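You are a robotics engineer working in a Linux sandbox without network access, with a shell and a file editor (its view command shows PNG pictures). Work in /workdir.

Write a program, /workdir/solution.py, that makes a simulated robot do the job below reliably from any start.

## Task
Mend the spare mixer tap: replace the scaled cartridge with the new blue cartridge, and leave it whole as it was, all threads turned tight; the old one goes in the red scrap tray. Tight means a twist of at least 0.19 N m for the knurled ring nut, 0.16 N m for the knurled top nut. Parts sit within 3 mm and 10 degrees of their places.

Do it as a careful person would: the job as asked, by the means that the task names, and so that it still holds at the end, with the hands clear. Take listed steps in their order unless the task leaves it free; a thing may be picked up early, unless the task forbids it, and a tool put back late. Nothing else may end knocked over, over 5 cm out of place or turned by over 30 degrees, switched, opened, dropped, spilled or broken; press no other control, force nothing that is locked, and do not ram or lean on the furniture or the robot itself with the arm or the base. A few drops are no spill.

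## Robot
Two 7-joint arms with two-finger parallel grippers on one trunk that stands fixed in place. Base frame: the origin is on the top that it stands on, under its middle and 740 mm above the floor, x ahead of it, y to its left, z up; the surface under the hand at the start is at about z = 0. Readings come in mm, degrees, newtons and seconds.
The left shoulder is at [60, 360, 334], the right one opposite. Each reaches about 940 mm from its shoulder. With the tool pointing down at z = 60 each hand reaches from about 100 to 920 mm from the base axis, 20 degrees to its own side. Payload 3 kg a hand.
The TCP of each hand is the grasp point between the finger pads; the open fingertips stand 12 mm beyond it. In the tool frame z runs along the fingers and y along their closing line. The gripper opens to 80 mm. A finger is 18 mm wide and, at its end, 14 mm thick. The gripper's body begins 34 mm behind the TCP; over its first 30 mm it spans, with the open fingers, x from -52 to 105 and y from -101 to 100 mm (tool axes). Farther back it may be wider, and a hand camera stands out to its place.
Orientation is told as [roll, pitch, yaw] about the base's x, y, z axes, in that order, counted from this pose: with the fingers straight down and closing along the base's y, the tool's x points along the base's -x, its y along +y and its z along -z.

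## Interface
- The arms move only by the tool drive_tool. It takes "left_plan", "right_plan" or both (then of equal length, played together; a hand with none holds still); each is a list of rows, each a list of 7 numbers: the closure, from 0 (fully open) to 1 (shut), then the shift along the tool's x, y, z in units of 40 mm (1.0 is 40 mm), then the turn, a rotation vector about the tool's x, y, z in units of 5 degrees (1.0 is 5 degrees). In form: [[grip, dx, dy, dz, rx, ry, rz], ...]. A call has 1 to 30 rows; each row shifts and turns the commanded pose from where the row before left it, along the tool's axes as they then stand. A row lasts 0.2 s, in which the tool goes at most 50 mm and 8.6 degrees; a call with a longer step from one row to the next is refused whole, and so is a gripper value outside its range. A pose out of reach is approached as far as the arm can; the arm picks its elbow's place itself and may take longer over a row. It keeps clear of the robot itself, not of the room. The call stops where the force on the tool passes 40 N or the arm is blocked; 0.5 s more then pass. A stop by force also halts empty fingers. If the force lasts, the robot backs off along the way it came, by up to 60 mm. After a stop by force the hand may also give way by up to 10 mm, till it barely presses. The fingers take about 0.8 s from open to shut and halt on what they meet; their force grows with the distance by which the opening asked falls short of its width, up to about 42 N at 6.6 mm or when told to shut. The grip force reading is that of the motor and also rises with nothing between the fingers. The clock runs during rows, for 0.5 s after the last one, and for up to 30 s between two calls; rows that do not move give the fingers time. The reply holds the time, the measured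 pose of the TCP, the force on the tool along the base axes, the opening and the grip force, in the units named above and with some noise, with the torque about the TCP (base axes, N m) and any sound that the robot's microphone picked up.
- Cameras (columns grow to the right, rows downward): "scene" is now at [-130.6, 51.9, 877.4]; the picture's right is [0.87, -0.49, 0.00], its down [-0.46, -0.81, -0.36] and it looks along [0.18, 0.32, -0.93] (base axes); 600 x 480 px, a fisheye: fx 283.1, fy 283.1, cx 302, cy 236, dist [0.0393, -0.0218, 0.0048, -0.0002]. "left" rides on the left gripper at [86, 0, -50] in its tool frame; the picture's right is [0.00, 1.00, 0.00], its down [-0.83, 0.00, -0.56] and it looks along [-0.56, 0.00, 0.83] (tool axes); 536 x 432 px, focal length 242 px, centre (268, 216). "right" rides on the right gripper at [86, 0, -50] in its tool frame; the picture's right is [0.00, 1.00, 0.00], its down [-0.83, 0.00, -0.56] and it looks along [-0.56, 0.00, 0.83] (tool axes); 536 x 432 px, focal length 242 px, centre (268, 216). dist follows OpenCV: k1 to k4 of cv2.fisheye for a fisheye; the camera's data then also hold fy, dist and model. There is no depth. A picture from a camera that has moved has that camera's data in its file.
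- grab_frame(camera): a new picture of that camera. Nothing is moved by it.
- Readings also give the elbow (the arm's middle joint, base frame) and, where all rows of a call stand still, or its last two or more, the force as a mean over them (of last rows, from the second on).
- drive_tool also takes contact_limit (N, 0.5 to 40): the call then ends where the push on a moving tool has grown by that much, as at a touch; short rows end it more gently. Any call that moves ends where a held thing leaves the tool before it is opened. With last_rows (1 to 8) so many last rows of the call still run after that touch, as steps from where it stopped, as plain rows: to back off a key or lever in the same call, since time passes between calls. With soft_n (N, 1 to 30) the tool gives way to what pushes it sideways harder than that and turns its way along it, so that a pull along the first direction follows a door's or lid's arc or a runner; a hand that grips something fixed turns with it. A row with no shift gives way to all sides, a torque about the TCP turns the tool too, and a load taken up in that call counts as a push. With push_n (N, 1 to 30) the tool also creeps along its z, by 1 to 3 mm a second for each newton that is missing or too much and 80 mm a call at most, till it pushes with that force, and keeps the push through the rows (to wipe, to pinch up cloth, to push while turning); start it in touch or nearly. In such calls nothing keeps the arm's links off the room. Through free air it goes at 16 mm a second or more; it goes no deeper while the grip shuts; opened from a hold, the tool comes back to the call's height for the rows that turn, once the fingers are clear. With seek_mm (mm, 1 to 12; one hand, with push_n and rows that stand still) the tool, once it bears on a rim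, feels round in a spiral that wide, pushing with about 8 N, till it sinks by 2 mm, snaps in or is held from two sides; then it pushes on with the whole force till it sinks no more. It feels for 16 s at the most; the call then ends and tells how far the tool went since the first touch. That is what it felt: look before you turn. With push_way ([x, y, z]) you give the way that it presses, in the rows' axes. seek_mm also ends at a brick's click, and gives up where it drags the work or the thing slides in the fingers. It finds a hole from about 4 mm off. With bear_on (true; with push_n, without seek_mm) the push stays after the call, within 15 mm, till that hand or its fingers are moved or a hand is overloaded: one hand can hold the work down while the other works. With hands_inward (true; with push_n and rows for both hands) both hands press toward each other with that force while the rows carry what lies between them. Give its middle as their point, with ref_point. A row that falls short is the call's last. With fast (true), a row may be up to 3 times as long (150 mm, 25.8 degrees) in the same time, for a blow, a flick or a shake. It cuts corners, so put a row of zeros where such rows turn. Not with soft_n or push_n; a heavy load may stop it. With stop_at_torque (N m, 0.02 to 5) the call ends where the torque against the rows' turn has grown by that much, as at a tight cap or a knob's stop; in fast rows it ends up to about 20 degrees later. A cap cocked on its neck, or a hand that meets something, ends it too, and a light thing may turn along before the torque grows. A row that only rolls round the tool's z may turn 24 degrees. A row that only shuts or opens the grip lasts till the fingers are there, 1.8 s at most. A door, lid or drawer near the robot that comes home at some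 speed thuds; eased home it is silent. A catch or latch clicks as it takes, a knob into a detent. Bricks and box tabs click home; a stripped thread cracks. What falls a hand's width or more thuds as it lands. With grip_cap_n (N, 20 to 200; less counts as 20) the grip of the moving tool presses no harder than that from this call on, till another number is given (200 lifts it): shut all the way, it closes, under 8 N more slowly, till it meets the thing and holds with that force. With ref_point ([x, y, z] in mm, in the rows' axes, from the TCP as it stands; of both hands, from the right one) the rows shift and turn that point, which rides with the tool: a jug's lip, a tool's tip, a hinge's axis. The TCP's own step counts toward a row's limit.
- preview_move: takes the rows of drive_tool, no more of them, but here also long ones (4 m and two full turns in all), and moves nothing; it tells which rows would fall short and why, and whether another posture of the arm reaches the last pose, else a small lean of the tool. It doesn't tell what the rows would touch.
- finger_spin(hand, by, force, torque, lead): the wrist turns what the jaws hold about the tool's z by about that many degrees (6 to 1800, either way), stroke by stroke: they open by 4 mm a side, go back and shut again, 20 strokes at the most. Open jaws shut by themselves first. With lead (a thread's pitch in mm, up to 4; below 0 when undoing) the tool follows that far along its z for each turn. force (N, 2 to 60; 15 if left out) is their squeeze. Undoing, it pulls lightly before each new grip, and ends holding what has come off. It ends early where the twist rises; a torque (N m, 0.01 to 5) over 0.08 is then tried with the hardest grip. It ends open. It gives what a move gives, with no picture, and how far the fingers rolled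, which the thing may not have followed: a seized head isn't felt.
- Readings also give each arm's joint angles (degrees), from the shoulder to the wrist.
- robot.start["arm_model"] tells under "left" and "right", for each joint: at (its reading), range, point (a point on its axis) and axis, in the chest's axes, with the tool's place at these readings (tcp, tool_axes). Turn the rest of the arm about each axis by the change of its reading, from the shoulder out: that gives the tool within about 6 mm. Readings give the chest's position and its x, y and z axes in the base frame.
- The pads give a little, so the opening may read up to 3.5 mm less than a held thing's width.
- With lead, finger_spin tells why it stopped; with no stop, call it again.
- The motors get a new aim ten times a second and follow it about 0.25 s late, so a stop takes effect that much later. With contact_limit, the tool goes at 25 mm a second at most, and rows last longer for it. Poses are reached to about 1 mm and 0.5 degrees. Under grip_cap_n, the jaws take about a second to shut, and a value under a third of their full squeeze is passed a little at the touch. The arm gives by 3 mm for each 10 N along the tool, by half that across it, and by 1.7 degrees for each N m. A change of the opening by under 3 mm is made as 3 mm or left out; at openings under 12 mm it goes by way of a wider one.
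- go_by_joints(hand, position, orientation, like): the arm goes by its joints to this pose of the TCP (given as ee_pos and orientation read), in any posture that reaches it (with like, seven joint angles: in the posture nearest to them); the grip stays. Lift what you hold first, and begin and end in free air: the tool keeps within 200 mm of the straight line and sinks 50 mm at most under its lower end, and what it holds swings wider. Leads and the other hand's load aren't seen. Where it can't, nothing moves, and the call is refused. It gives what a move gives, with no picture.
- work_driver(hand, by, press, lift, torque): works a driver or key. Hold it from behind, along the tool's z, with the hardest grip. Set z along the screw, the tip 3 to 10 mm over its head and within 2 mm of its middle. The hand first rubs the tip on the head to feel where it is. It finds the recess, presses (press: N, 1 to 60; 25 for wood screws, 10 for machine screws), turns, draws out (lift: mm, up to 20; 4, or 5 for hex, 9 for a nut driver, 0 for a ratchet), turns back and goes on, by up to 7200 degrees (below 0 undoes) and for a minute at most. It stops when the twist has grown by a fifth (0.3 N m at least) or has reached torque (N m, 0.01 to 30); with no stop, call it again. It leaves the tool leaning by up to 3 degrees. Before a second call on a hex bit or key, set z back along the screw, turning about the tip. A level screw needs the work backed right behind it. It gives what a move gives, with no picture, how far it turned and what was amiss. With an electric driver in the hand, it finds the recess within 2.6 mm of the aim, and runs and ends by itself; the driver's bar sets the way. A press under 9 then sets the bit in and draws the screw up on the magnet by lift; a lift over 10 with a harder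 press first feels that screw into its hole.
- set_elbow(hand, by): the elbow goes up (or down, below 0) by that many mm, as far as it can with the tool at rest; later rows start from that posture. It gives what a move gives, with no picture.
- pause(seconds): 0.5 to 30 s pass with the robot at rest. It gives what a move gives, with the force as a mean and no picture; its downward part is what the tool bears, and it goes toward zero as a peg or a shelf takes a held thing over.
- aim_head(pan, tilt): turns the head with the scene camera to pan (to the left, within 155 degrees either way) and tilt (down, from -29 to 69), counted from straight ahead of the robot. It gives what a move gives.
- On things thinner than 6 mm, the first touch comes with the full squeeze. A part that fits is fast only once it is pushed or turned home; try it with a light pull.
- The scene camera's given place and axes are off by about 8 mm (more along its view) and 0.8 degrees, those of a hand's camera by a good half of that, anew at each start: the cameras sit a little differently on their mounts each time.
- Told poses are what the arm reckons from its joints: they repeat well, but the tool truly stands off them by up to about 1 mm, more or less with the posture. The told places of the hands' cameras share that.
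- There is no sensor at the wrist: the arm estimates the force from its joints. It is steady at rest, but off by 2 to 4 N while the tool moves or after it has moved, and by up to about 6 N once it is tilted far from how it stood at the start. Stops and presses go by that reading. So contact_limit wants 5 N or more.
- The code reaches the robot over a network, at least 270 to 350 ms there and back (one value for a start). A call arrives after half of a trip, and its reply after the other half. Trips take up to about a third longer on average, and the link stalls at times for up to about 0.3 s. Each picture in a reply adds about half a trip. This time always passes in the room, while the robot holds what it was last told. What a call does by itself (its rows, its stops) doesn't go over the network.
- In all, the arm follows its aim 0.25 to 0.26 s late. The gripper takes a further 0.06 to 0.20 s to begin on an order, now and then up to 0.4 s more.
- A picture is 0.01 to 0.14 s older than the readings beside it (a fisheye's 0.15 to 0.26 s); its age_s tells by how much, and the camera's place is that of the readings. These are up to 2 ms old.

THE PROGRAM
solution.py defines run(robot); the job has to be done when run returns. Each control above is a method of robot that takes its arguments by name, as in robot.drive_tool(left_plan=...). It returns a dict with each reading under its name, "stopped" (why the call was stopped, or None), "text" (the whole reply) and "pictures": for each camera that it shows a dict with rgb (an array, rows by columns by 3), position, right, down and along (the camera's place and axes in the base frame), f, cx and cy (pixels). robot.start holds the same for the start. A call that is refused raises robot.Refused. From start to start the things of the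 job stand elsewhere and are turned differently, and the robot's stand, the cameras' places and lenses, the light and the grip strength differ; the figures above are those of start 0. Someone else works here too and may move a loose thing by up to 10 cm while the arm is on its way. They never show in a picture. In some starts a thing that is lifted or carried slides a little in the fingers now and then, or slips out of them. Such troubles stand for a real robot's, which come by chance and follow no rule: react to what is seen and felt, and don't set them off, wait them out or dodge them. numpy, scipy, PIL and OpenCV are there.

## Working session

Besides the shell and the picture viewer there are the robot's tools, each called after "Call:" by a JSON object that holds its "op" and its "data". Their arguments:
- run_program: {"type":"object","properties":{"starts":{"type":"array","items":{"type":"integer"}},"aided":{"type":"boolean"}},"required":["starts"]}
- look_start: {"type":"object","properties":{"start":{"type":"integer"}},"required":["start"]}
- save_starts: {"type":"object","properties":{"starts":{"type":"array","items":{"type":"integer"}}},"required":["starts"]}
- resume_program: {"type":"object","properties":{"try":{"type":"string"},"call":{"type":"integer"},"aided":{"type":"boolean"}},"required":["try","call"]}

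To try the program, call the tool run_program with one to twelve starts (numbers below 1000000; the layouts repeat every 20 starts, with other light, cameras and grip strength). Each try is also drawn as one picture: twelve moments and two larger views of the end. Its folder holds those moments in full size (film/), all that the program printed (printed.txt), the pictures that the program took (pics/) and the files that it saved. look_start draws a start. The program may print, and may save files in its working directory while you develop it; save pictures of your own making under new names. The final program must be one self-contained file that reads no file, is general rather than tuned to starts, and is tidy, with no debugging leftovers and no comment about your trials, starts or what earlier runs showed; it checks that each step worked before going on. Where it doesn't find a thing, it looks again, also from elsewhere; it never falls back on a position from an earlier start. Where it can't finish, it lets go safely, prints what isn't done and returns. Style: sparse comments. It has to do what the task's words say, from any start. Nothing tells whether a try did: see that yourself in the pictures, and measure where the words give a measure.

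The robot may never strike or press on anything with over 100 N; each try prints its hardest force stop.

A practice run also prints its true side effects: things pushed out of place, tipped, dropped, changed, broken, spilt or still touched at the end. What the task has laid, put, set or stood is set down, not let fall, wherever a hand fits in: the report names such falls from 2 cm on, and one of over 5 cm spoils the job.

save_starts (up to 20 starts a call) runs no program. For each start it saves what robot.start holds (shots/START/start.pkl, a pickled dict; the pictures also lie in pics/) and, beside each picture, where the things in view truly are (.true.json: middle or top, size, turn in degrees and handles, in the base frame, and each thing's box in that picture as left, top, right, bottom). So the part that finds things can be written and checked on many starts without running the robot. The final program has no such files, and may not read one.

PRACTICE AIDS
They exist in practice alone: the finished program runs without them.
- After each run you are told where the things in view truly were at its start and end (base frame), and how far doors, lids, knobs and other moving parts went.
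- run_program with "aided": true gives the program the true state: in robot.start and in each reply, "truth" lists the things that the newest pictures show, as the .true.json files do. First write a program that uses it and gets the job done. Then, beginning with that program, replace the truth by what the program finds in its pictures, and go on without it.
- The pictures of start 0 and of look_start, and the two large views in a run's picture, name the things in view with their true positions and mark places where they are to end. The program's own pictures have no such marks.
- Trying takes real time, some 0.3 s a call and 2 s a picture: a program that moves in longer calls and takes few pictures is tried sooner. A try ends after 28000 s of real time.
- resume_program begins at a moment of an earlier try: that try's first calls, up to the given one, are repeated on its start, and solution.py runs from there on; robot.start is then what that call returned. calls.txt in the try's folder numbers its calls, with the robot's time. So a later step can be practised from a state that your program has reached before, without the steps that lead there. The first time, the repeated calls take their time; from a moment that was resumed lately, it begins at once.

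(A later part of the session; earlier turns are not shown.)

```bash
cd /workdir && cat src/p2_view.py src/p3_find.py && cat src/dev1.py src/dev2.py src/x6.py && ls; ls runs 2>/dev/null | tail -5
```

```text
class View:
    """A hand camera's picture, with the camera's place as told and the arm that holds its correction."""

    PLACE, AXES = np.array([86.2, 0.0, -50.9]), rot(Y * -34) @ rot(Z * 90)

    def __init__(self, picture, arm):
        self.arm, self.opening = arm, arm.opening
        self.rgb = np.asarray(picture["rgb"])
        axes = np.array([picture["right"], picture["down"], picture["along"]], float).T
        self.told = np.array(picture["position"], float), Rotation.from_matrix(axes).as_matrix()
        self.f, self.centre = picture["f"], np.array([picture["cx"], picture["cy"]]) - 0.5
        self.tool = self.told[1] @ self.AXES.T
        self.tcp = self.told[0] - self.tool @ self.PLACE
        self.log = np.log(cv2.GaussianBlur(self.rgb.astype(np.float32), (0, 0), 0.7) + 10)
        self.size = np.array(self.rgb.shape[1::-1])
        self.cache = {}
        self.body = np.concatenate([a.outline() for a in arm.pair])

    @property
    def pose(self):
        place, axes = self.told
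        return place + axes @ self.arm.mount[:3], axes @ rot(self.arm.mount[3:])

    def project(self, points):
        place, axes = self.pose
        local = (np.asarray(points, float) - place) @ axes
        return self.centre + self.f * local[..., :2] / np.maximum(local[..., 2:], 1e-3)

    def rays(self, pixels):
        flat = (np.asarray(pixels, float) - self.centre) / self.f
        return np.concatenate([flat, np.ones_like(flat[..., :1])], -1) @ self.pose[1].T

    def on_level(self, pixels, z):
        place, rays = self.pose[0], self.rays(pixels)
        return place + rays * ((z - place[2]) / np.minimum(rays[..., 2:], -1e-3))

    def sample(self, image, pixels, outside=0.0):
        pixels = np.asarray(pixels, np.float32)
        flat = np.clip(pixels.reshape(-1, 2), -9, 9999)
        count = len(flat)
        grid = np.resize(flat, (count // 1000 + 1, 1000, 2))
        values = cv2.remap(image.astype(np.float32, copy=False), grid, None, cv2.INTER_LINEAR, borderValue=(outside,) * 3)
        return values.reshape(-1, *image.shape[2:])[:count].reshape(*pixels.shape[:-1], *image.shape[2:])

    @property
    def clear(self):
        """Pixels that the fingers do not hide."""
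        if "clear" not in self.cache:
            mask = np.ones(self.rgb.shape[:2], np.uint8)
            for side in (-1, 1):
                corners = [[x, side * (self.opening / 2 + y), z] for x in (-12, 12)
                           for y, z in ((-3, 15), (16, 15), (-3, -14), (30, -22), (2, -45), (44, -45))]
                outline = cv2.convexHull(self.project(self.tcp + corners @ self.tool.T).astype(np.int32))
                cv2.fillConvexPoly(mask, outline, 0)
            self.cache["clear"] = mask > 0
        return self.cache["clear"]

    @property
    def ground(self):
        """Where each pixel's ray meets the level of the bench."""
        return self.on_level(np.indices(self.size).T, 0.0)

    @property
    def smooth(self):
        if "smooth" not in self.cache:
            soft = cv2.GaussianBlur(self.log, (0, 0), 1.0)
            slope = np.hypot(cv2.Sobel(soft, cv2.CV_32F, 1, 0), cv2.Sobel(soft, cv2.CV_32F, 0, 1)).mean(2) / 8
            self.cache["smooth"] = slope < max(0.011, 3.2 * np.percentile(slope, 25))
        return self.cache["smooth"]

    @property
    def tint(self):
        """Log colours with the bench's grey taken as neutral."""
        if "tint" not in self.cache:
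            plain = self.log[self.smooth & self.clear]
            plain = plain[np.ptp(plain, axis=1) < max(0.35, np.percentile(np.ptp(plain, axis=1), 20))]
            self.cache["tint"] = self.log - np.median(plain, axis=0)
        return self.cache["tint"]

    @property
    def bare(self):
        """Pixels that show the bare bench: large, smooth and grey."""
        if "bare" not in self.cache:
            ground = self.ground
            mask = self.smooth & self.clear & (np.ptp(self.tint, axis=2) < 0.2) & (np.abs(self.tint.mean(2)) < 0.6)
            mask &= (ground[..., :2] > Bench.LOW - 50).all(2) & (ground[..., :2] < Bench.HIGH + 50).all(2)
            mask = mask.astype(np.uint8)
            depth = (self.body - self.pose[0]) @ self.pose[1][:, 2]
            for pixel, distance in zip(self.project(self.body), depth):
                if distance > 120 and np.abs(pixel).max() < 2000:
                    cv2.circle(mask, pixel.astype(int), int(75 * self.f / distance), 0, -1)
            mask = cv2.morphologyEx(mask, cv2.MORPH_OPEN, np.ones((3, 3), np.uint8))
            _, labels, stats, _ = cv2.connectedComponentsWithStats(mask, connectivity=4)
            self.cache["bare"] = (stats[:, 4] > 7000)[labels] & (mask > 0)
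        return self.cache["bare"]


def ramp(value, low, high):
    return np.clip((value - low) / (high - low), 0, 1)


def colour(view, kind):
    """How much each pixel looks like the board's wood, the tray's red or the cartridge's blue."""
    red, green, blue = np.moveaxis(view.tint, 2, 0)
    if kind == "wood":
        return ramp(red - blue, 0.12, 0.28) * ramp(green, -0.12, -0.3) * ramp(red - green, 0.52, 0.4) * ramp(green - blue, 0.0, 0.08)
    if kind == "red":
        return ramp(red - green, 0.3, 0.55) * ramp(np.abs(blue - green), 0.3, 0.15) * ramp(green, -0.3, -0.6)
    return ramp(blue - red, 0.35, 0.8) * ramp(blue - green, 0.2, 0.42) * ramp(green, -0.15, -0.4)


def disc(radius):
    reach = int(np.ceil(radius))
    kernel = (np.hypot(*np.mgrid[-reach:reach + 1, -reach:reach + 1]) <= radius).astype(np.float32)
    return kernel / kernel.sum()


def spot(views, kind, z, radius, margin, near=None, within=1e9):
    """The place at height z where the views agree best on a patch of this colour and size, and its score."""
    cell = 4.0
    grid = np.moveaxis(np.mgrid[-90:620:cell, -480:760:cell], 0, -1)
    points = np.dstack([grid, np.full(grid.shape[:2], z)])
    total, seen = np.zeros((2, *grid.shape[:2]), np.float32)
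    for view in views:
        pixels = view.project(points)
        weight = view.sample(view.clear, pixels)
        total += weight * view.sample(colour(view, kind), pixels)
        seen += weight
    mean = total / (seen + 0.5)
    inner, outer = radius / cell, (radius + margin) / cell
    middle, both = (cv2.filter2D(mean, -1, disc(r)) for r in (inner, outer))
    score = middle - np.maximum(both * outer ** 2 - middle * inner ** 2, 0) / (outer ** 2 - inner ** 2)
    if near is not None:
        score[np.linalg.norm(grid - near[:2], axis=2) > within] = -1
    best = np.unravel_index(score.argmax(), score.shape)
    return at(grid[best], 0), float(score[best])


def box(x0, x1, y0, y1, z0, z1):
    return np.array([[x, y, z] for x in (x0, x1) for y in (y0, y1) for z in (z0, z1)], float)


def drum(radius, z0, z1, top=None, count=32):
    ring = np.array([heading(a) for a in np.arange(count) * 360 / count])
    return np.concatenate([ring * radius + Z * z0, ring * (top or radius) + Z * z1])


def placed(pieces, pose):
    """Pieces moved to a pose: x, y, z, yaw, and where given the tilts about x and y."""
    turn = rot(np.r_[pose[4:6], 0, 0, 0][:3] * [1, 1, 0]) @ rot(Z * pose[3])
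    return [piece @ turn.T + pose[:3] for piece in pieces]


def trace(view, pieces, spacing=2.5):
    """Samples on the outlines of convex pieces, of which the later ones hide the earlier."""
    pixels = view.project(np.concatenate(pieces))
    firsts = np.cumsum([0] + [len(piece) for piece in pieces])
    ends, shares, owners, hulls = [], [], [], []
    for index, (first, last) in enumerate(zip(firsts, firsts[1:])):
        hull = first + cv2.convexHull(pixels[first:last].astype(np.float32), returnPoints=False).ravel()
        hull = np.r_[hull, hull[0]]
        way = np.r_[0, np.cumsum(np.linalg.norm(np.diff(pixels[hull], axis=0), axis=1) + 1e-6)]
        along = np.interp(np.linspace(0, way[-1], int(min(way[-1] / spacing, 300)) + 4)[1:] - 1e-3, way, np.arange(len(way)))
        side = along.astype(int)
        ends.append(np.c_[hull[side], hull[side + 1]])
        shares.append(along - side)
        owners.append(np.full(len(side), index))
        hulls.append(pixels[hull[:-1]].astype(np.float32))
    ends, shares, owners = np.concatenate(ends), np.concatenate(shares)[:, None], np.concatenate(owners)
    step = pixels[ends[:, 1]] - pixels[ends[:, 0]]
    where = pixels[ends[:, 0]] + step * shares
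    normals = step[:, ::-1] * [1, -1] / (np.linalg.norm(step, axis=1, keepdims=True) + 1e-9)
    keep = (where > 4).all(1) & (where < view.size - 5).all(1)
    for index, hull in enumerate(hulls):
        for k in np.flatnonzero(keep & (owners < index)):
            keep[k] = cv2.pointPolygonTest(hull, where[k].tolist(), True) < -1.5
    return ends[keep], shares[keep], where[keep], normals[keep]


def edges(view, where, normals, reach, kind):
    """How far along each normal the nearest strong edge lies, and how well it is seen."""
    offsets = np.arange(-reach - 3, reach + 3.1, 0.5)
    lines = where[:, None] + normals[:, None] * offsets[:, None]
    across = normals[:, None, ::-1] * [1, -1]
    profile = sum(view.sample(view.rgb, lines + across * k) for k in (-1, 0, 1)) / 3
    slope = ndimage.gaussian_filter1d(profile, 1.5, axis=1, order=1) * 2
    strength = np.linalg.norm(slope, axis=2)
    trust = ramp(strength, 2, 14) * (0.7 + 0.3 * ramp(strength, 10, 60))
    if kind == "pad":
        trust = ramp(slope.mean(2), 2.5, 10) * ramp(np.roll(profile.mean(2), 5, 1), 140, 100)
        trust *= normals[:, :1] * np.sign(where[:, :1] - view.centre[0]) > -0.3
    else:
        trust *= view.sample(view.clear, lines) > 0.99
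    if kind in ("wood", "red", "blue"):
        like = view.sample(colour(view, kind), lines)
        trust *= ramp(np.roll(like, 5, 1) - np.roll(like, -5, 1), 0.1, 0.6)
    peak = (strength >= np.roll(strength, 1, 1)) & (strength > np.roll(strength, -1, 1)) & (np.abs(offsets) <= reach)
    best = (trust * peak * np.exp(-0.6 * (offsets / reach) ** 2))[:, 1:-1].argmax(1) + 1
    row = np.arange(len(best))
    before, middle, after = (strength[row, best + k] for k in (-1, 0, 1))
    shift = 0.25 * (after - before) / np.maximum(2 * middle - before - after, 1e-6)
    return offsets[best] + np.clip(shift, -0.5, 0.5), (trust * peak)[row, best]


def fit(jobs, start, doubt, reaches=(8, 5, 3, 2)):
    """Adjust values, each within its doubt, till the jobs' shapes lie on edges; a job is (view, shape, kind).

    Gives the values and the share of the outlines that found an edge."""
    start, doubt = np.array(start, float), np.array(doubt, float)
    free, values, share = np.flatnonzero(doubt), start.copy(), 0.0
    for reach in reaches:
        marks = []
        for view, shape, kind in jobs:
            ends, shares, where, normals = trace(view, shape(values, view))
            if len(where):
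                offsets, trust = edges(view, where, normals, reach, kind)
                marks.append((view, shape, ends, shares, where + normals * offsets[:, None], normals, trust))
        if not marks:
            break
        trust = np.concatenate([mark[-1] for mark in marks])

        def misses(guess):
            parts = []
            for view, shape, ends, shares, targets, normals, _ in marks:
                corners = np.concatenate(shape(guess, view))
                points = corners[ends[:, 0]] * (1 - shares) + corners[ends[:, 1]] * shares
                parts.append(((view.project(points) - targets) * normals).sum(1))
            return np.concatenate(parts)

        miss = misses(values)
        J = np.array([misses(values + np.eye(len(values))[k] * doubt[k] * 0.01) - miss for k in free]).T / 0.01
        change, away = np.zeros(len(free)), ((values - start)[free] / doubt[free])
        for width in np.array([1.0, 0.6, 0.4, 0.3, 0.25, 0.25]) * reach:
            weight = 0.3 * trust / (1 + ((miss + J @ change) / width) ** 2) ** 2
            change = -np.linalg.solve(J.T @ (J * weight[:, None]) + np.eye(len(free)), J.T @ (weight * miss) + away)
        values[free] += change * doubt[free]
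        share = float(np.mean(trust * (np.abs(misses(values)) < 1.2)))
    return values, share


BOARD = [box(-54.6, 73.6, -49.7, 49.7, 0, 16.9)]
BAR = np.array([[x, side * y, z] for x, y in ((20, 11), (93, 8.7), (97.3, 4.7)) for side in (-1, 1) for z in (10,)], float)
TRAY = [np.concatenate([drum(9, 0, 25, count=12) + [x, y, 0] for x in (-48.5, 48.5) for y in (-38.5, 38.5)])]
MOUNT_DOUBT = [2.6, 2.6, 6.0, 0.35, 0.35, 0.35]


def pads(view):
    """The two faces of each finger pad that the camera sees."""
    faces = []
    for side in (-1, 1):
        inner = view.opening / 2 + 2
        faces += [box(-8.55, 8.55, side * inner, side * (inner + 6.15), -4.8, -4.8),
                  box(8.55, 8.55, side * inner, side * (inner + 7.35), -4.8, 10.5)]
    return [face @ view.tool.T + view.tcp for face in faces]


def locate(views, pieces, kind, starts, doubt, reaches=(8, 5, 3, 2)):
    """The best of the poses that the pieces settle in from these starts, and its share of edges."""
    jobs = [(view, lambda pose, _: placed(pieces, pose), kind) for view in views]
    return max((fit(jobs, start, doubt, reaches) for start in starts), key=lambda result: result[1])


def calibrate(arm, views):
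    """Correct a camera's mount by the dark finger pads, which stay in place from picture to picture."""
    def shape(mount, view):
        arm.mount = mount
        return pads(view)

    views = [view for view in views if view.arm is arm]
    view, grey = views[-1], np.mean([view.rgb.mean(2) for view in views], axis=0)
    faces = shape(np.zeros(6), view)
    ends, shares, where, normals = trace(view, faces, 4)
    outer = normals[:, 0] * np.sign(where[:, 0] - view.centre[0]) > -0.3
    corners = np.concatenate(faces)
    points = (corners[ends[:, 0]] * (1 - shares) + corners[ends[:, 1]] * shares)[outer]
    shifts = np.mgrid[-16:16.1:1.3, -16:16.1:1.3, -27:27.1:3].reshape(3, -1).T
    pixels = view.project(points - (shifts @ view.told[1].T)[:, None])
    inside, outside = (view.sample(grey, pixels + normals[outer] * k) for k in (-3, 3))
    score = (ramp(outside - inside, 5, 50) * ramp(inside, 140, 100)).mean(1)
    jobs = [(view, shape, "pad") for view in views[-3:]]
    fits = [fit(jobs, np.r_[shifts[k], 0, 0, 0], MOUNT_DOUBT, (6, 4, 2)) for k in np.argsort(-score)[:6]]
    arm.mount = max(fits, key=lambda result: result[1])[0]


def refine(arms, views, tap):
    """Fit the pose of the tap's board and the cameras' mounts together."""
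    def mounted(shape):
        def inner(values, view):
            view.arm.mount = values[4:].reshape(-1, 6)[arms.index(view.arm)]
            return shape(values, view)
        return inner

    jobs = [(view, mounted(lambda pose, _: placed(BOARD, pose[:4])), "wood") for view in views]
    for arm in arms:
        jobs += [(view, mounted(lambda _, view: pads(view)), "pad") for view in views if view.arm is arm][-4:]
    start = np.concatenate([tap] + [arm.mount for arm in arms])
    values, _ = fit(jobs, start, [8, 8, 0.3, 5] + MOUNT_DOUBT * len(arms), (6, 4, 2.5, 2))
< truncated lines 300-387 >
...p['rgb']))[1]; e['pic'] = p
                e['mount'] = JOB[0].arms[kw['camera'] == 'right'].mount.copy()
            return r
        return call
JOB = []
_init, _run = Mender.__init__, run
def _new(self, robot):
    JOB.append(self); _init(self, robot)
Mender.__init__ = _new
def run(robot):
    rec = Rec(robot)
    try:
        _run(rec)
    except Exception:
        print(traceback.format_exc()[-900:])
    j = JOB[0]
    pickle.dump(dict(log=rec.log, start={k: v for k, v in robot.start.items() if k != 'pictures'},
                     state={k: getattr(j, k, None) for k in ('tap', 'axis', 'tray')}, heights=j.bench.heights(1), seen=j.bench.seen, tall=j.bench.tall, things=j.bench.things), open('log.pkl', 'wb'))


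TN = {'top nut': 'knurled top nut', 'lever': 'loose chrome lever', 'dome': 'chrome dome', 'ring nut': 'knurled ring nut', 'old cartridge': 'scaled cartridge', 'new cartridge': 'blue cartridge'}
NOTES = []
def _truth(name):
    for e in reversed(JOB[0].robot.log):
        if e['call'] == 'grab_frame':
            return next((t for t in e['reply'].get('truth', []) if t['name'] == name), None)
def _foot(part):
    t = _truth(TN[part.name])
    if not t: return None
    c = np.array(t['centre'], float)
    if part.name == 'lever': c -= heading(t['yaw'] + 180) * 40
    if 'cartridge' in part.name: c -= heading(t['yaw'] - 90) * 1.5
    return c, t['yaw'], t['tilt']
def _extra(r): return ' | '.join(l for l in r['text'].split('\n') if l and not l.startswith(('left_', 'right_', 'chest', 'head', 'clock', 'left joints', 'right joints', 'stops so')))
def note(kind, *a):
    f = lambda x: np.round(np.array(x, float), 1)
    if kind == 'spy':
        part, views, found = a; t = _foot(part)
        s = f"{part.name} v{len(views)} " + ' '.join(f"{e[0]:.2f}p{e[2]}" + (f"e{f((e[1][:2] - t[0][:2]))}" if t else '') for e in found[:3]) + (f" moved{gap(t[0], part.pose):.0f} tilt{t[2]}" if t else ' notruth')
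    elif kind in ('bar', 'lug'):
        part, views, pose, share = a; t = _foot(part)
        s = f"{pose[3]:.0f} err {wrap(pose[3] - t[1] - (180 if kind == 'bar' else -90)) if t else 999:.0f} {share:.2f}"
    elif kind in ('hold', 'carry', 'dropped'):
        part, arm = a; txt = _extra(arm.reply) if kind == 'dropped' else ''
        View(JOB[0].robot.grab_frame(camera=arm.side)["pictures"][arm.side], arm); t = _foot(part)
        s = f"{part.name} {arm.side[0]} at{f(arm.p)} lean{arm.lean:.0f} w{arm.opening:.1f} " + (f"inhand{f(arm.R.T @ (t[0] - arm.p))} tilt{t[2]} " if t else '') + txt
    elif kind == 'down':
        part, arm, p = a; s = f"{part.name} {arm.p[2] - p[2]:.1f}"
    elif kind in ('lower', 'seek', 'press'):
        part, arm = a; s = f"{part.name} h{arm.p[2] - part.grip - part.rest:.1f} d{f(arm.p[:2] - JOB[0].axis[:2])} F{f(arm.force)} " + (_extra(arm.reply) if kind != 'lower' else '')
    elif kind == 'tray':
        views, pose, old, score, share = a; t = _truth('red scrap tray') or _truth('mend scrap')
        s = f"v{len(views)} shift{gap(pose, old):.0f} err{f(pose[:2] - t['centre'][:2]) if t else ''} {score:.2f} {share:.2f}"
    else:
        s = ' '.join(str(np.round(x, 2)) if not isinstance(x, str) else x for x in a)
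    NOTES.append(f"{len(JOB[0].robot.log)} {kind} {s}")
    open('notes.txt', 'w').write('\n'.join(NOTES) + '\n')


def _drop(self, arm, part, p, yaw):
    rng = np.random.default_rng(int(abs(self.tap[0] * 1000)) + len(self.robot.log))
    self.straighten(arm)
    poses = self.course(arm, p, yaw, arm.lean)
    k = max(2, int(len(poses) * rng.uniform(0.25, 1.0)))
    rows = arm.rows(poses[:k], 49)
    arm.load = None
    for row in rows[-2:]: row[0] = 1 - (part.width + 10) / 80
    arm.closure = rows[-1][0]
    arm.drive(rows)
    part.pose = np.r_[at(arm.p, 0), 0]; z = arm.p[2]
    self.views_of(part.pose, 2)
    t = _truth(TN[part.name])
    if t is None:
        for s in ([0, 150], [0, -150], [-120, 0]):
            self.views_of(part.pose[:3] + at(s, 0), 1); t = _truth(TN[part.name])
            if t: break
    note("landed", part.name, part.pose[:2], z, str(t and (round(gap(t['centre'], part.pose)), t['centre'], t['yaw'], t['tilt'])))
    if t:
        c = at(t['centre'], 0)
        self.views_of(c, 2)
        self.bench.put(part.name, [drum(max(t['size']) / 2, 0, t['foot_top_z'][1]) + c])
def _aside(self, arm, part):
    self.bench.put(f"place of {part.name}", [])
    p, yaw = self.places.pop(part)
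    _drop(self, arm, part, p + Z * 60, yaw)
def _mend(self):
    self.survey(); self.share_out(); self.feel_tap()
    self.lay_aside = lambda arm, part: _aside(self, arm, part)
    self.remove(self.nut, 5); self.remove(self.lever)
    self.bench.put("spindle", placed([drum(26, 0, 143)], self.tap))
    self.remove(self.dome); self.remove(self.ring, 4)
    self.bench.put("spindle", [])
    self.lift_off(self.old); self.clear_tap(self.worker, self.old); arm = self.worker
    p, yaw = next(goal for goal in islice(self.goals(arm, self.old, 0, arm.lean), 80) if self.reaches(arm, *goal, arm.lean))
    _drop(self, arm, self.old, p + Z * 80, yaw)
    arm = self.take(self.new)
    p, yaw = next(goal for goal in self.goals(arm, self.new, 0, arm.lean) if self.reaches(arm, *goal, arm.lean))
    _drop(self, arm, self.new, at(p, 165), yaw)
Mender.mend = _mend
__pycache__
b.sh
ba.py
base.py
drops.py
e1.py
e2.py
e3.py
e4.py
e5.py
e6.py
e7.py
ed.py
geo.npy
hm.py
jl.py
lg.py
mk.sh
mont.py
mounts.pkl
nts.py
off.py
old
pics
runs
shots
show.sh
sim.py
solution.py
src
start0
t1.py
t10.py
t11.py
t12.py
t13.py
t14.py
t15.py
t16.py
t17.py
t18.py
t19.py
t2.py
t20.py
t3.py
t4.py
t5.py
t6.py
t7.py
t8.py
t9.py
tab.py
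v
034_start87
034_start90
034_start94
034_start96
034_start99
```

```bash
cd /workdir && sed -n '/^def find_tap/,$p' src/p3_find.py && cat src/dev1.py | head -24 && cat sim.py t18.py nts.py lg.py
```

```text
def find_tap(views, rough):
    """The pose of the tap's board, its x along the spout, or None."""
    starts = [np.r_[(rough - heading(yaw) * 9.5)[:2], 0, yaw] for yaw in range(0, 180, 20)]
    pose, share = locate(views, BOARD, "wood", starts, [15, 15, 0, 20], (16, 10, 6, 3))
    other = np.r_[pose[:3] + heading(pose[3]) * 19, pose[3] + 180]
    bars = [locate(views, [BAR + Z * 117], None, [start], [1.5, 1.5, 1.5, 5], (5, 3, 2))[1] for start in (pose, other)]
    if share < 0.2 or max(bars) < 0.35:
        return None
    return (pose, other)[int(np.argmax(bars))]


def lug_angle(views, pose):
    """The bearing of the lug that stands out from the top of a cartridge's body."""
    angles = np.arange(0, 360, 2)
    ring = np.array([heading(angle) for angle in angles])
    total, seen = np.zeros((2, len(angles)))
    for view in views:
        blue = view.tint[..., 2] - view.tint[..., 0] - 0.3 * view.tint[..., 1]
        hull = cv2.convexHull(view.project(placed(CARTRIDGE, pose)[0]).astype(np.float32))
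        lug, beyond = (view.project(pose[:3] + ring * radius + Z * 31) for radius in (19.6, 25))
        body = np.median(view.sample(blue, view.project(pose[:3] + ring * 15 + Z * 33)))
        outside = np.array([-cv2.pointPolygonTest(hull, pixel.tolist(), True) for pixel in lug])
        weight = ramp(outside, 0.6, 1.8) * (view.sample(view.clear, beyond) > 0.99)
        ground = view.sample(blue, beyond)
        total += weight * np.clip((view.sample(blue, lug) - ground) / np.maximum(body - ground, 0.4), 0, 1)
        seen += weight
    bump = ndimage.gaussian_filter1d((total + 0.05) / (seen + 0.25), 3, mode="wrap")
    return float(angles[bump.argmax()])


def likeness(views, flats, centre, reach, yaws=(0,)):
    """A grid round a place, and for each yaw how well the views show these level outlines about each of its points."""
    span = int(np.abs(np.concatenate(flats)[:, :2]).max()) + 10
    grid = np.moveaxis(np.mgrid[-reach - span:reach + span + 1, -reach - span:reach + span + 1], 0, -1) + centre[:2]
    spokes = np.add.outer(np.arange(span, -span - 1, -1), 1j * np.arange(span, -span - 1, -1))
    total, seen = np.zeros((2, len(yaws), 2 * reach + 1, 2 * reach + 1))
    for flat in flats:
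        z, slants, clears = flat[:, 2].mean(), 0.0, 0.0
        for view in views:
            pixels = view.project(np.dstack([grid, np.full(grid.shape[:2], z + centre[2])]))
            clear = cv2.erode(view.sample(view.clear, pixels), np.ones((5, 5))) > 0.99
            dx, dy = np.gradient(cv2.GaussianBlur(view.sample(view.log, pixels), (0, 0), 0.7), axis=(0, 1))
            slant = ((dx + 1j * dy) ** 2).mean(2)
            slants, clears = slants + clear * slant / (np.abs(slant) + 0.001), clears + clear
        hull = cv2.convexHull(flat[:, :2].round(1).astype(np.float32))[:, 0] @ [1, 1j]
        for k, yaw in enumerate(yaws):
            corners = hull * np.exp(1j * np.radians(yaw))
            normals = np.exp(-1j * np.angle(-1j * (np.roll(corners, -1) - corners)))
            beyond = ((spokes[..., None] - corners) * normals).real
            line = np.exp(-beyond.max(2) ** 2)
            line *= (1 if z > 1 else 0.5) / line.sum()
            total[k] += fftconvolve(slants, line * normals[beyond.argmax(2)] ** 2, "valid").real
            seen[k] += fftconvolve(clears, line, "valid")
    return grid[span:-span, span:-span], total / (seen + 0.5)


def bar_angle(views, pose, angles):
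    """The bearing of the lever's bar, and its share of edges."""
    starts = [np.r_[pose[:3], angle] for angle in angles]
    rough = locate(views, [BAR], None, starts, [0, 0, 0, 2], (5,))[0]
    pose, share = locate(views, [BAR], None, [rough], [0, 0, 2, 3], (5, 3, 2))
    return pose[3], share


import pickle, sys, traceback
np.set_printoptions(suppress=True, precision=2, linewidth=200)
NAMES = ('blue cartridge', 'lever', 'dome', 'top nut', 'ring nut', 'scaled', 'red scrap tray', 'old cartridge')
class Rec:
    def __init__(s, robot):
        s.r, s.start, s.Refused, s.log = robot, robot.start, robot.Refused, []
    def __getattr__(s, name):
        fn = getattr(s.r, name)
        def call(**kw):
            f, st = sys._getframe(1), []
            while f and f.f_code.co_name != 'run':
                n = f.f_code.co_name
                if 'part' in f.f_locals and hasattr(f.f_locals['part'], 'name'): n += ':' + f.f_locals['part'].name
                st.append(n); f = f.f_back
            e = dict(call=name, kw=kw, stack=st[::-1]); s.log.append(e)
            r = fn(**kw)
            e['reply'] = {k: v for k, v in r.items() if k != 'pictures'}
            if name == 'grab_frame':
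                p = dict(r['pictures'][kw['camera']]); p['rgb'] = cv2.imencode('.png', np.asarray(p['rgb']))[1]; e['pic'] = p
                e['mount'] = JOB[0].arms[kw['camera'] == 'right'].mount.copy()
            return r
        return call
"""offline Mender built from a survey log (previews always pass)"""
from off import *
import off
off.note=lambda *a:None
def mender(n):
    A,V,D=views_log(n); V=[v for v in V.values() if 'survey' in v.stack]
    rb=A['left'].robot; rb.preview_move=lambda **k:{'text':''}
    m=Mender(rb); m.left,m.right=m.arms=[A['left'],A['right']]; m.worker=m.right
    it=iter(V); m.station=lambda *a,**k:(next(it),next(it)); m.park_left=lambda:None
    m.right.swing=lambda *a:None; m.right.look=lambda:next(it)
    m.survey(); m.right.sync(); return m,V,D
def col(H):
    im=cv2.applyColorMap(np.clip(H*255/300,0,255).astype(np.uint8),cv2.COLORMAP_TURBO)[...,::-1].copy(); im[H==0]=255
    return im[::-1,::-1][:,20:-10]
if __name__=='__main__':
    ims=[]
    for n in sys.argv[1:]:
        t=time.time(); m,V,D=mender(n); t1=time.time(); m.share_out(); print(n,round(t1-t,1),round(time.time()-t1,1),{p.name:(np.round(v[0][:2]),v[1]) for p,v in m.places.items()})
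        try:
            m.ring.lie(180); print('  tumble',m.free_place(m.right,m.ring,[0,-33,11,48]))
        except Failed as e: print(e)
        ims.append(col(m.bench.heights(1)))
    mont(ims,3,1.9)
from sim import *
TN = {'top nut': 'knurled top nut', 'lever': 'loose chrome lever', 'dome': 'chrome dome', 'ring nut': 'knurled ring nut', 'old cartridge': 'scaled cartridge', 'new cartridge': 'blue cartridge'}
def state(n):
    m,V,D=mender(n); T={}
    for e in D['log']:
        if 'pic' in e: T.update({t['name']:t for t in e['reply'].get('truth',[])})
    m.use=lambda a:a
    top=None
    for p in (m.old,m.new,m.ring,m.dome,m.lever,m.nut):
        t=T[TN[p.name]]; c=np.array(t['centre'],float); yaw=t['yaw']+{m.lever:180,m.new:-90}.get(p,0)
        if p is m.lever: c-=heading(yaw)*40
        if c[2]<60: m.mark(p,np.r_[c[:2],m.floor(c),yaw])
        else: m.mark(p,None); top=p
    m.chart_tap(top); return m
if __name__=='__main__':
  ims=[]
  for n,name in (('033_start87','nut'),('033_start90','new'),('033_start96','new')):
    m=state(n); part=getattr(m,name); p=part.pose[:3]+Z*part.grip
    for arm in m.arms:
        o=m.grasps(arm,p,part,np.arange(0,360,10),(0,15,-15,30,-30,40)); print(n,arm.side,len(o),o[:5])
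    pts=hand_points(part.width+16); best=[]
    for lean in (0,15,-15,30,-30,40,50):
        for yaw in range(0,360,10):
            h=pts@tool(yaw,lean).T+p; u=m.bench.under(h,5,part.name); r=h[:,2]-np.where(u>0,u,-12); k=r.argmin()
            best.append((round(r[k]),yaw,lean,pts[k].round().tolist(),h[k].round().tolist(),round(m.bench.headroom(m.right.forearm(p,tool(yaw,lean)))),m.right.posture(p,yaw,lean) is not None))
    for b in sorted(best,reverse=True)[:6]: print('   ',b)
    ims.append(col(m.bench.heights(1)))
  mont(ims,3,2.2)
"""nt.py RUNGLOB: only the notable notes"""
import sys,glob,re
for d in sorted(glob.glob(f'/workdir/runs/{sys.argv[1]}*')):
    try: L=open(d+'/notes.txt').read().split('\n')
    except: continue
    print('==',d[-12:]); last={}; tq=[]
    for l in L:
        w=l.split()
        if len(w)<2: continue
        k=w[1]; show=False
        num=lambda pat:(lambda m: float(m.group(1)) if m else 0)(re.search(pat,l))
        if k in('go','dropped','seek'): show=True
        elif k=='spy':
            sc=[float(x) for x in re.findall(r'(-?\d\.\d\d)p',l)]
            show=num(r'moved(\d+)')>3 or (not sc) or (sc[0]<0.75 and 'old' not in l) or num(r'tilt(\d+)')>2
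        elif k in('hold','carry'):
            m=re.search(r'inhand\[(.*?)\] tilt(\d+)',l)
            if m:
                v=[float(x) for x in m.group(1).split()]+[float(m.group(2))]
                if k=='hold': last=v; show=abs(v[0])>1.3 and 'lean0' in l.replace('-0','0') or ' l at' in l
                else: show=max(abs(a-b) for a,b in zip(v,last))>1.6
        elif k=='down': show=abs(float(w[-1]))>2
        elif k=='lower': show=abs(num(r' h(-?[\d.]+)'))>1.5
        elif k=='standing': show=abs(float(w[-1]))>1
        elif k in('bar','lug'): show=abs(num(r'err (-?\d+)'))>3
        elif k=='tray': show=num(r'shift(\d+)')>9 or float(w[-1])<0.25
        elif k=='torque': tq.append(str(l.count('True')))
        elif k=='choice': show=' 20 ' not in l.replace('[',' ') or 'None' in l
        elif k not in ('axis','press','survey','wood','red','blue'): show=True
        if show: print(' ',re.sub(r'\s+',' ',l).replace('the right tool went since the first touch','went').replace('stopped in row 2 (right hand)','')[:int(sys.argv[2]) if len(sys.argv)>2 else 170])
    print('  T',' '.join(tq))
"""lg.py RUNDIR [from to] [filter]: compact call log"""
import sys,pickle,glob,numpy as np,re
np.set_printoptions(suppress=True,precision=1,linewidth=200)
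def load(n):
    d=sorted(glob.glob(f'/workdir/runs/*{n}*'))[-1] if not n.startswith('/') else n
    return d,pickle.load(open(d+'/log.pkl','rb'))
SH={'blue cartridge':'new','loose chrome lever':'lev','chrome dome':'dome','knurled top nut':'nut','red scrap tray':'tray','knurled ring nut':'ring'}
def short(n):
    return SH.get(n) or ('ring' if 'ring' in n and 'nut' in n else 'old' if 'cartridge' in n else None)
def extra(r): return ' | '.join(l for l in r['text'].split('\n') if l and not l.startswith(('left_','right_','chest','head','clock','left joints','right joints','stops so')))
def line(i,e,tr=True):
    r=e.get('reply',{}); st='/'.join(s for s in e['stack'] if s not in('mend','drive','<listcomp>','<genexpr>','call'))[-62:]
    if e['call']=='grab_frame':
        return f"{i} LOOK {st} "+(' '.join(f"{short(t['name'])}{np.array(t['centre']).astype(int)}y{t['yaw']:.0f}t{t['tilt']}" for t in r.get('truth',[]) if short(t['name']) and 'centre' in t) if tr else '')
    if e['call']=='preview_move': return f"{i} prev {st} {'NO' if 'fall short' in r['text'] else 'ok'}"
    s='left' if 'left_plan' in e['kw'] or e['kw'].get('hand')=='left' else 'right'
    if 'clock' not in r: return f"{i} {e['call']} {st} refused"
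    g=lambda k:np.array(r[f'{s}_{k}'])
    return f"{i} {r['clock']:.0f}s {s[0]} {st} {g('ee_pos')} y{g('orientation')[2]:.0f} w{g('opening'):.1f} F{np.round(g('wrist_force')).astype(int)} T{g('torque')[2]:.2f} {'STOP ' if r['stopped'] else ''}{extra(r)[:110]}"
if __name__=='__main__':
    d,D=load(sys.argv[1]); L=D['log']
    a,b=(int(sys.argv[2]),int(sys.argv[3])) if len(sys.argv)>3 else (-12,0)
    if a<0: a,b=len(L)+a,len(L)+b
    for i in range(max(a,0),min(b,len(L))):
        l=line(i,L[i])
        if len(sys.argv)<5 or re.search(sys.argv[4],l): print(l)
```

```bash
cd /workdir && cat runs/034_start90/notes.txt | tail -32 | cut -c1-170; echo; cat runs/034_start96/notes.txt | tail -22 | cut -c1-170; echo; grep -n "go \|choice\|carry" runs/034_start108/notes.txt | cut -c1-250
```

```text
312 spy new cartridge v1  moved1 tilt0
312 choice new cartridge [20 15 10  5] None
325 spy new cartridge v2 1.73p0e[ 0.4 -1. ] moved1 tilt0
325 lug 218 err -1 0.00
327 draw_out new cartridge [62.   9.5] [20 15 10  5] [330.  80.  49.]
335 spy new cartridge v1  moved1 tilt0
335 choice new cartridge [20 15 10  5] None
348 spy new cartridge v2 1.71p0e[ 0.4 -0.9] moved1 tilt0
348 lug 218 err -1 0.00
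350 draw_out new cartridge [62.   9.5] [20 15 10  5] [330.  80.  49.]
358 spy new cartridge v1  moved1 tilt0
358 choice new cartridge [20 15 10  5] None
371 spy new cartridge v2 1.69p0e[ 0.4 -1.1] moved1 tilt0
371 lug 218 err -1 0.00
373 draw_out new cartridge [62.   9.5] [20 15 10  5] [330.  80.  49.]
381 spy new cartridge v1  moved1 tilt0
381 choice new cartridge [20 15 10  5] None
394 spy new cartridge v2 1.77p0e[ 0.4 -1. ] moved1 tilt0
394 lug 218 err -1 0.00
396 draw_out new cartridge [62.   9.5] [20 15 10  5] [330.  80.  49.]
404 spy new cartridge v1  moved1 tilt0
404 choice new cartridge [20 15 10  5] None
417 spy new cartridge v2 1.69p0e[ 0.2 -0.9] moved1 tilt0
417 lug 220 err 1 0.00
419 draw_out new cartridge [62.   9.5] [20 15 10  5] [330.  80.  49.]
427 spy new cartridge v1  moved1 tilt0
427 choice new cartridge [20 15 10  5] None
440 spy new cartridge v2 1.72p0e[ 0.6 -1. ] moved1 tilt0
440 lug 218 err -1 0.00
442 draw_out new cartridge [62.   9.5] [20 15 10  5] [330.  80.  49.]
450 spy new cartridge v1  moved1 tilt0
450 choice new cartridge [20 15 10  5] None

383 spy new cartridge v1 1.37p0e[ 0.5 -1. ] moved1 tilt0
385 choice new cartridge [20 15 10  5] None
397 spy new cartridge v2 1.65p0e[-0.  -0.7] moved1 tilt0
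397 lug 234 err 0 0.00
399 draw_out new cartridge [62.   9.5] [20 15 10  5] [190. 100.  49.]
405 spy new cartridge v1 1.38p0e[ 0.4 -0.8] moved1 tilt0
407 choice new cartridge [20 15 10  5] None
419 spy new cartridge v2 1.66p0e[ 0.2 -0.6] moved1 tilt0
419 lug 234 err 0 0.00
421 draw_out new cartridge [62.   9.5] [20 15 10  5] [190. 100.  49.]
427 spy new cartridge v1 1.30p0e[ 0.4 -0.8] moved1 tilt0
429 choice new cartridge [20 15 10  5] None
444 spy new cartridge v2 1.71p0e[ 0.  -0.5] moved1 tilt0
444 lug 234 err 0 0.00
446 draw_out new cartridge [62.   9.5] [20 15 10  5] [190. 100.  49.]
452 spy new cartridge v1 1.33p0e[ 0.3 -0.7] moved1 tilt0
454 choice new cartridge [20 15 10  5] None
466 spy new cartridge v2 1.66p0e[ 0.2 -0.6] moved1 tilt0
466 lug 234 err 0 0.00
468 draw_out new cartridge [62.   9.5] [20 15 10  5] [190. 100.  49.]
474 spy new cartridge v1 1.33p0e[ 0.2 -1.1] moved1 tilt0
476 choice new cartridge [20 15 10  5] None

7:125 carry top nut r at[310.6 210.4  74.6] lean-0 w22.6 inhand[-0.4 -0.4  6.6] tilt0 
11:153 go False right hand out of reach, approached as far as the arm can: row 2 (row 2: joint 4 at its end (1 is at the shoulder); short by 12.0 mm and 0.0 degrees)
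12:158 go True right hand out of reach, approached as far as the arm can: row 1 (row 1: joint 4 at its end (1 is at the shoulder); short by 42.0 mm and 2.0 degrees)
13:167 go True 
14:177 carry lever r at[261.1 400.6  74.1] lean-0 w37.4 inhand[ 0.3 -0.6  8.1] tilt4 
19:212 carry dome r at[ 19.6 139.4  81.6] lean-0 w50.3 inhand[1.2 0.9 8.6] tilt0 
23:257 carry ring nut r at[310.2 359.9  75.8] lean0 w45.1 inhand[-0.8  0.1  6.8] tilt0 
28:285 carry old cartridge r at[230.1 287.7 132.9] lean-0 w24.8 inhand[ 1.  -0.7 12.9] tilt0 
31:307 go False right hand out of reach, approached as far as the arm can: row 3 (row 3: the arm would meet the robot's body; short by 30.0 mm and 0.0 degrees)
32:312 go True right hand out of reach, approached as far as the arm can: row 1 (row 1: the arm would meet the robot's body; short by 46.0 mm and 3.0 degrees)
33:319 go True 
34:325 go True 
37:338 choice new cartridge [20 15 10  5] (np.float64(470.0), 0)
40:357 carry new cartridge r at[232.1  45.2 162.1] lean0 w24.8 inhand[ 0.2 -0.3 13.1] tilt0 
43:366 choice ring nut [20 15 10  5] (np.int64(0), -0.2)
46:386 carry ring nut r at[232.1  45.2 168.8] lean-0 w45.1 inhand[ 0.  -0.2  6.8] tilt0 
51:475 choice dome [20 15 10  5] (np.float64(414.79538040065245), 15)
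54:496 carry dome r at[231.1  46.1 177. ] lean15 w50.7 inhand[-2.9  0.3  7.5] tilt0 
58:509 choice lever [20 15 10  5] (np.float64(494.49485799534517), 0)
61:524 go True right hand out of reach, approached as far as the arm can: row 3 (row 3: the arm is stretched; short by 7.0 mm and 0.0 degrees)
62:531 go False the left upper arm leant on something, up to 46 N | stopped in row 2 (left hand): the arm was blocked (upper arm on the other arm); the commanded pose
63:537 go False right hand out of reach, approached as far as the arm can: row 3 (row 3: the arm would meet the other arm; short by 19.0 mm and 0.0 degrees)
66:556 choice lever [20 15 10  5] (np.float64(186.29362219370813), 30)
70:578 carry lever r at[232.5  44.8 170.2] lean30 w37.0 inhand[-4.2  0.4  5.9] tilt0 
76:604 choice top nut [20 15 10  5] (np.int64(0), -0.1)
79:626 carry top nut r at[231.6  45.4 169. ] lean-0 w22.6 inhand[-0.5 -0.2  7. ] tilt1 
```

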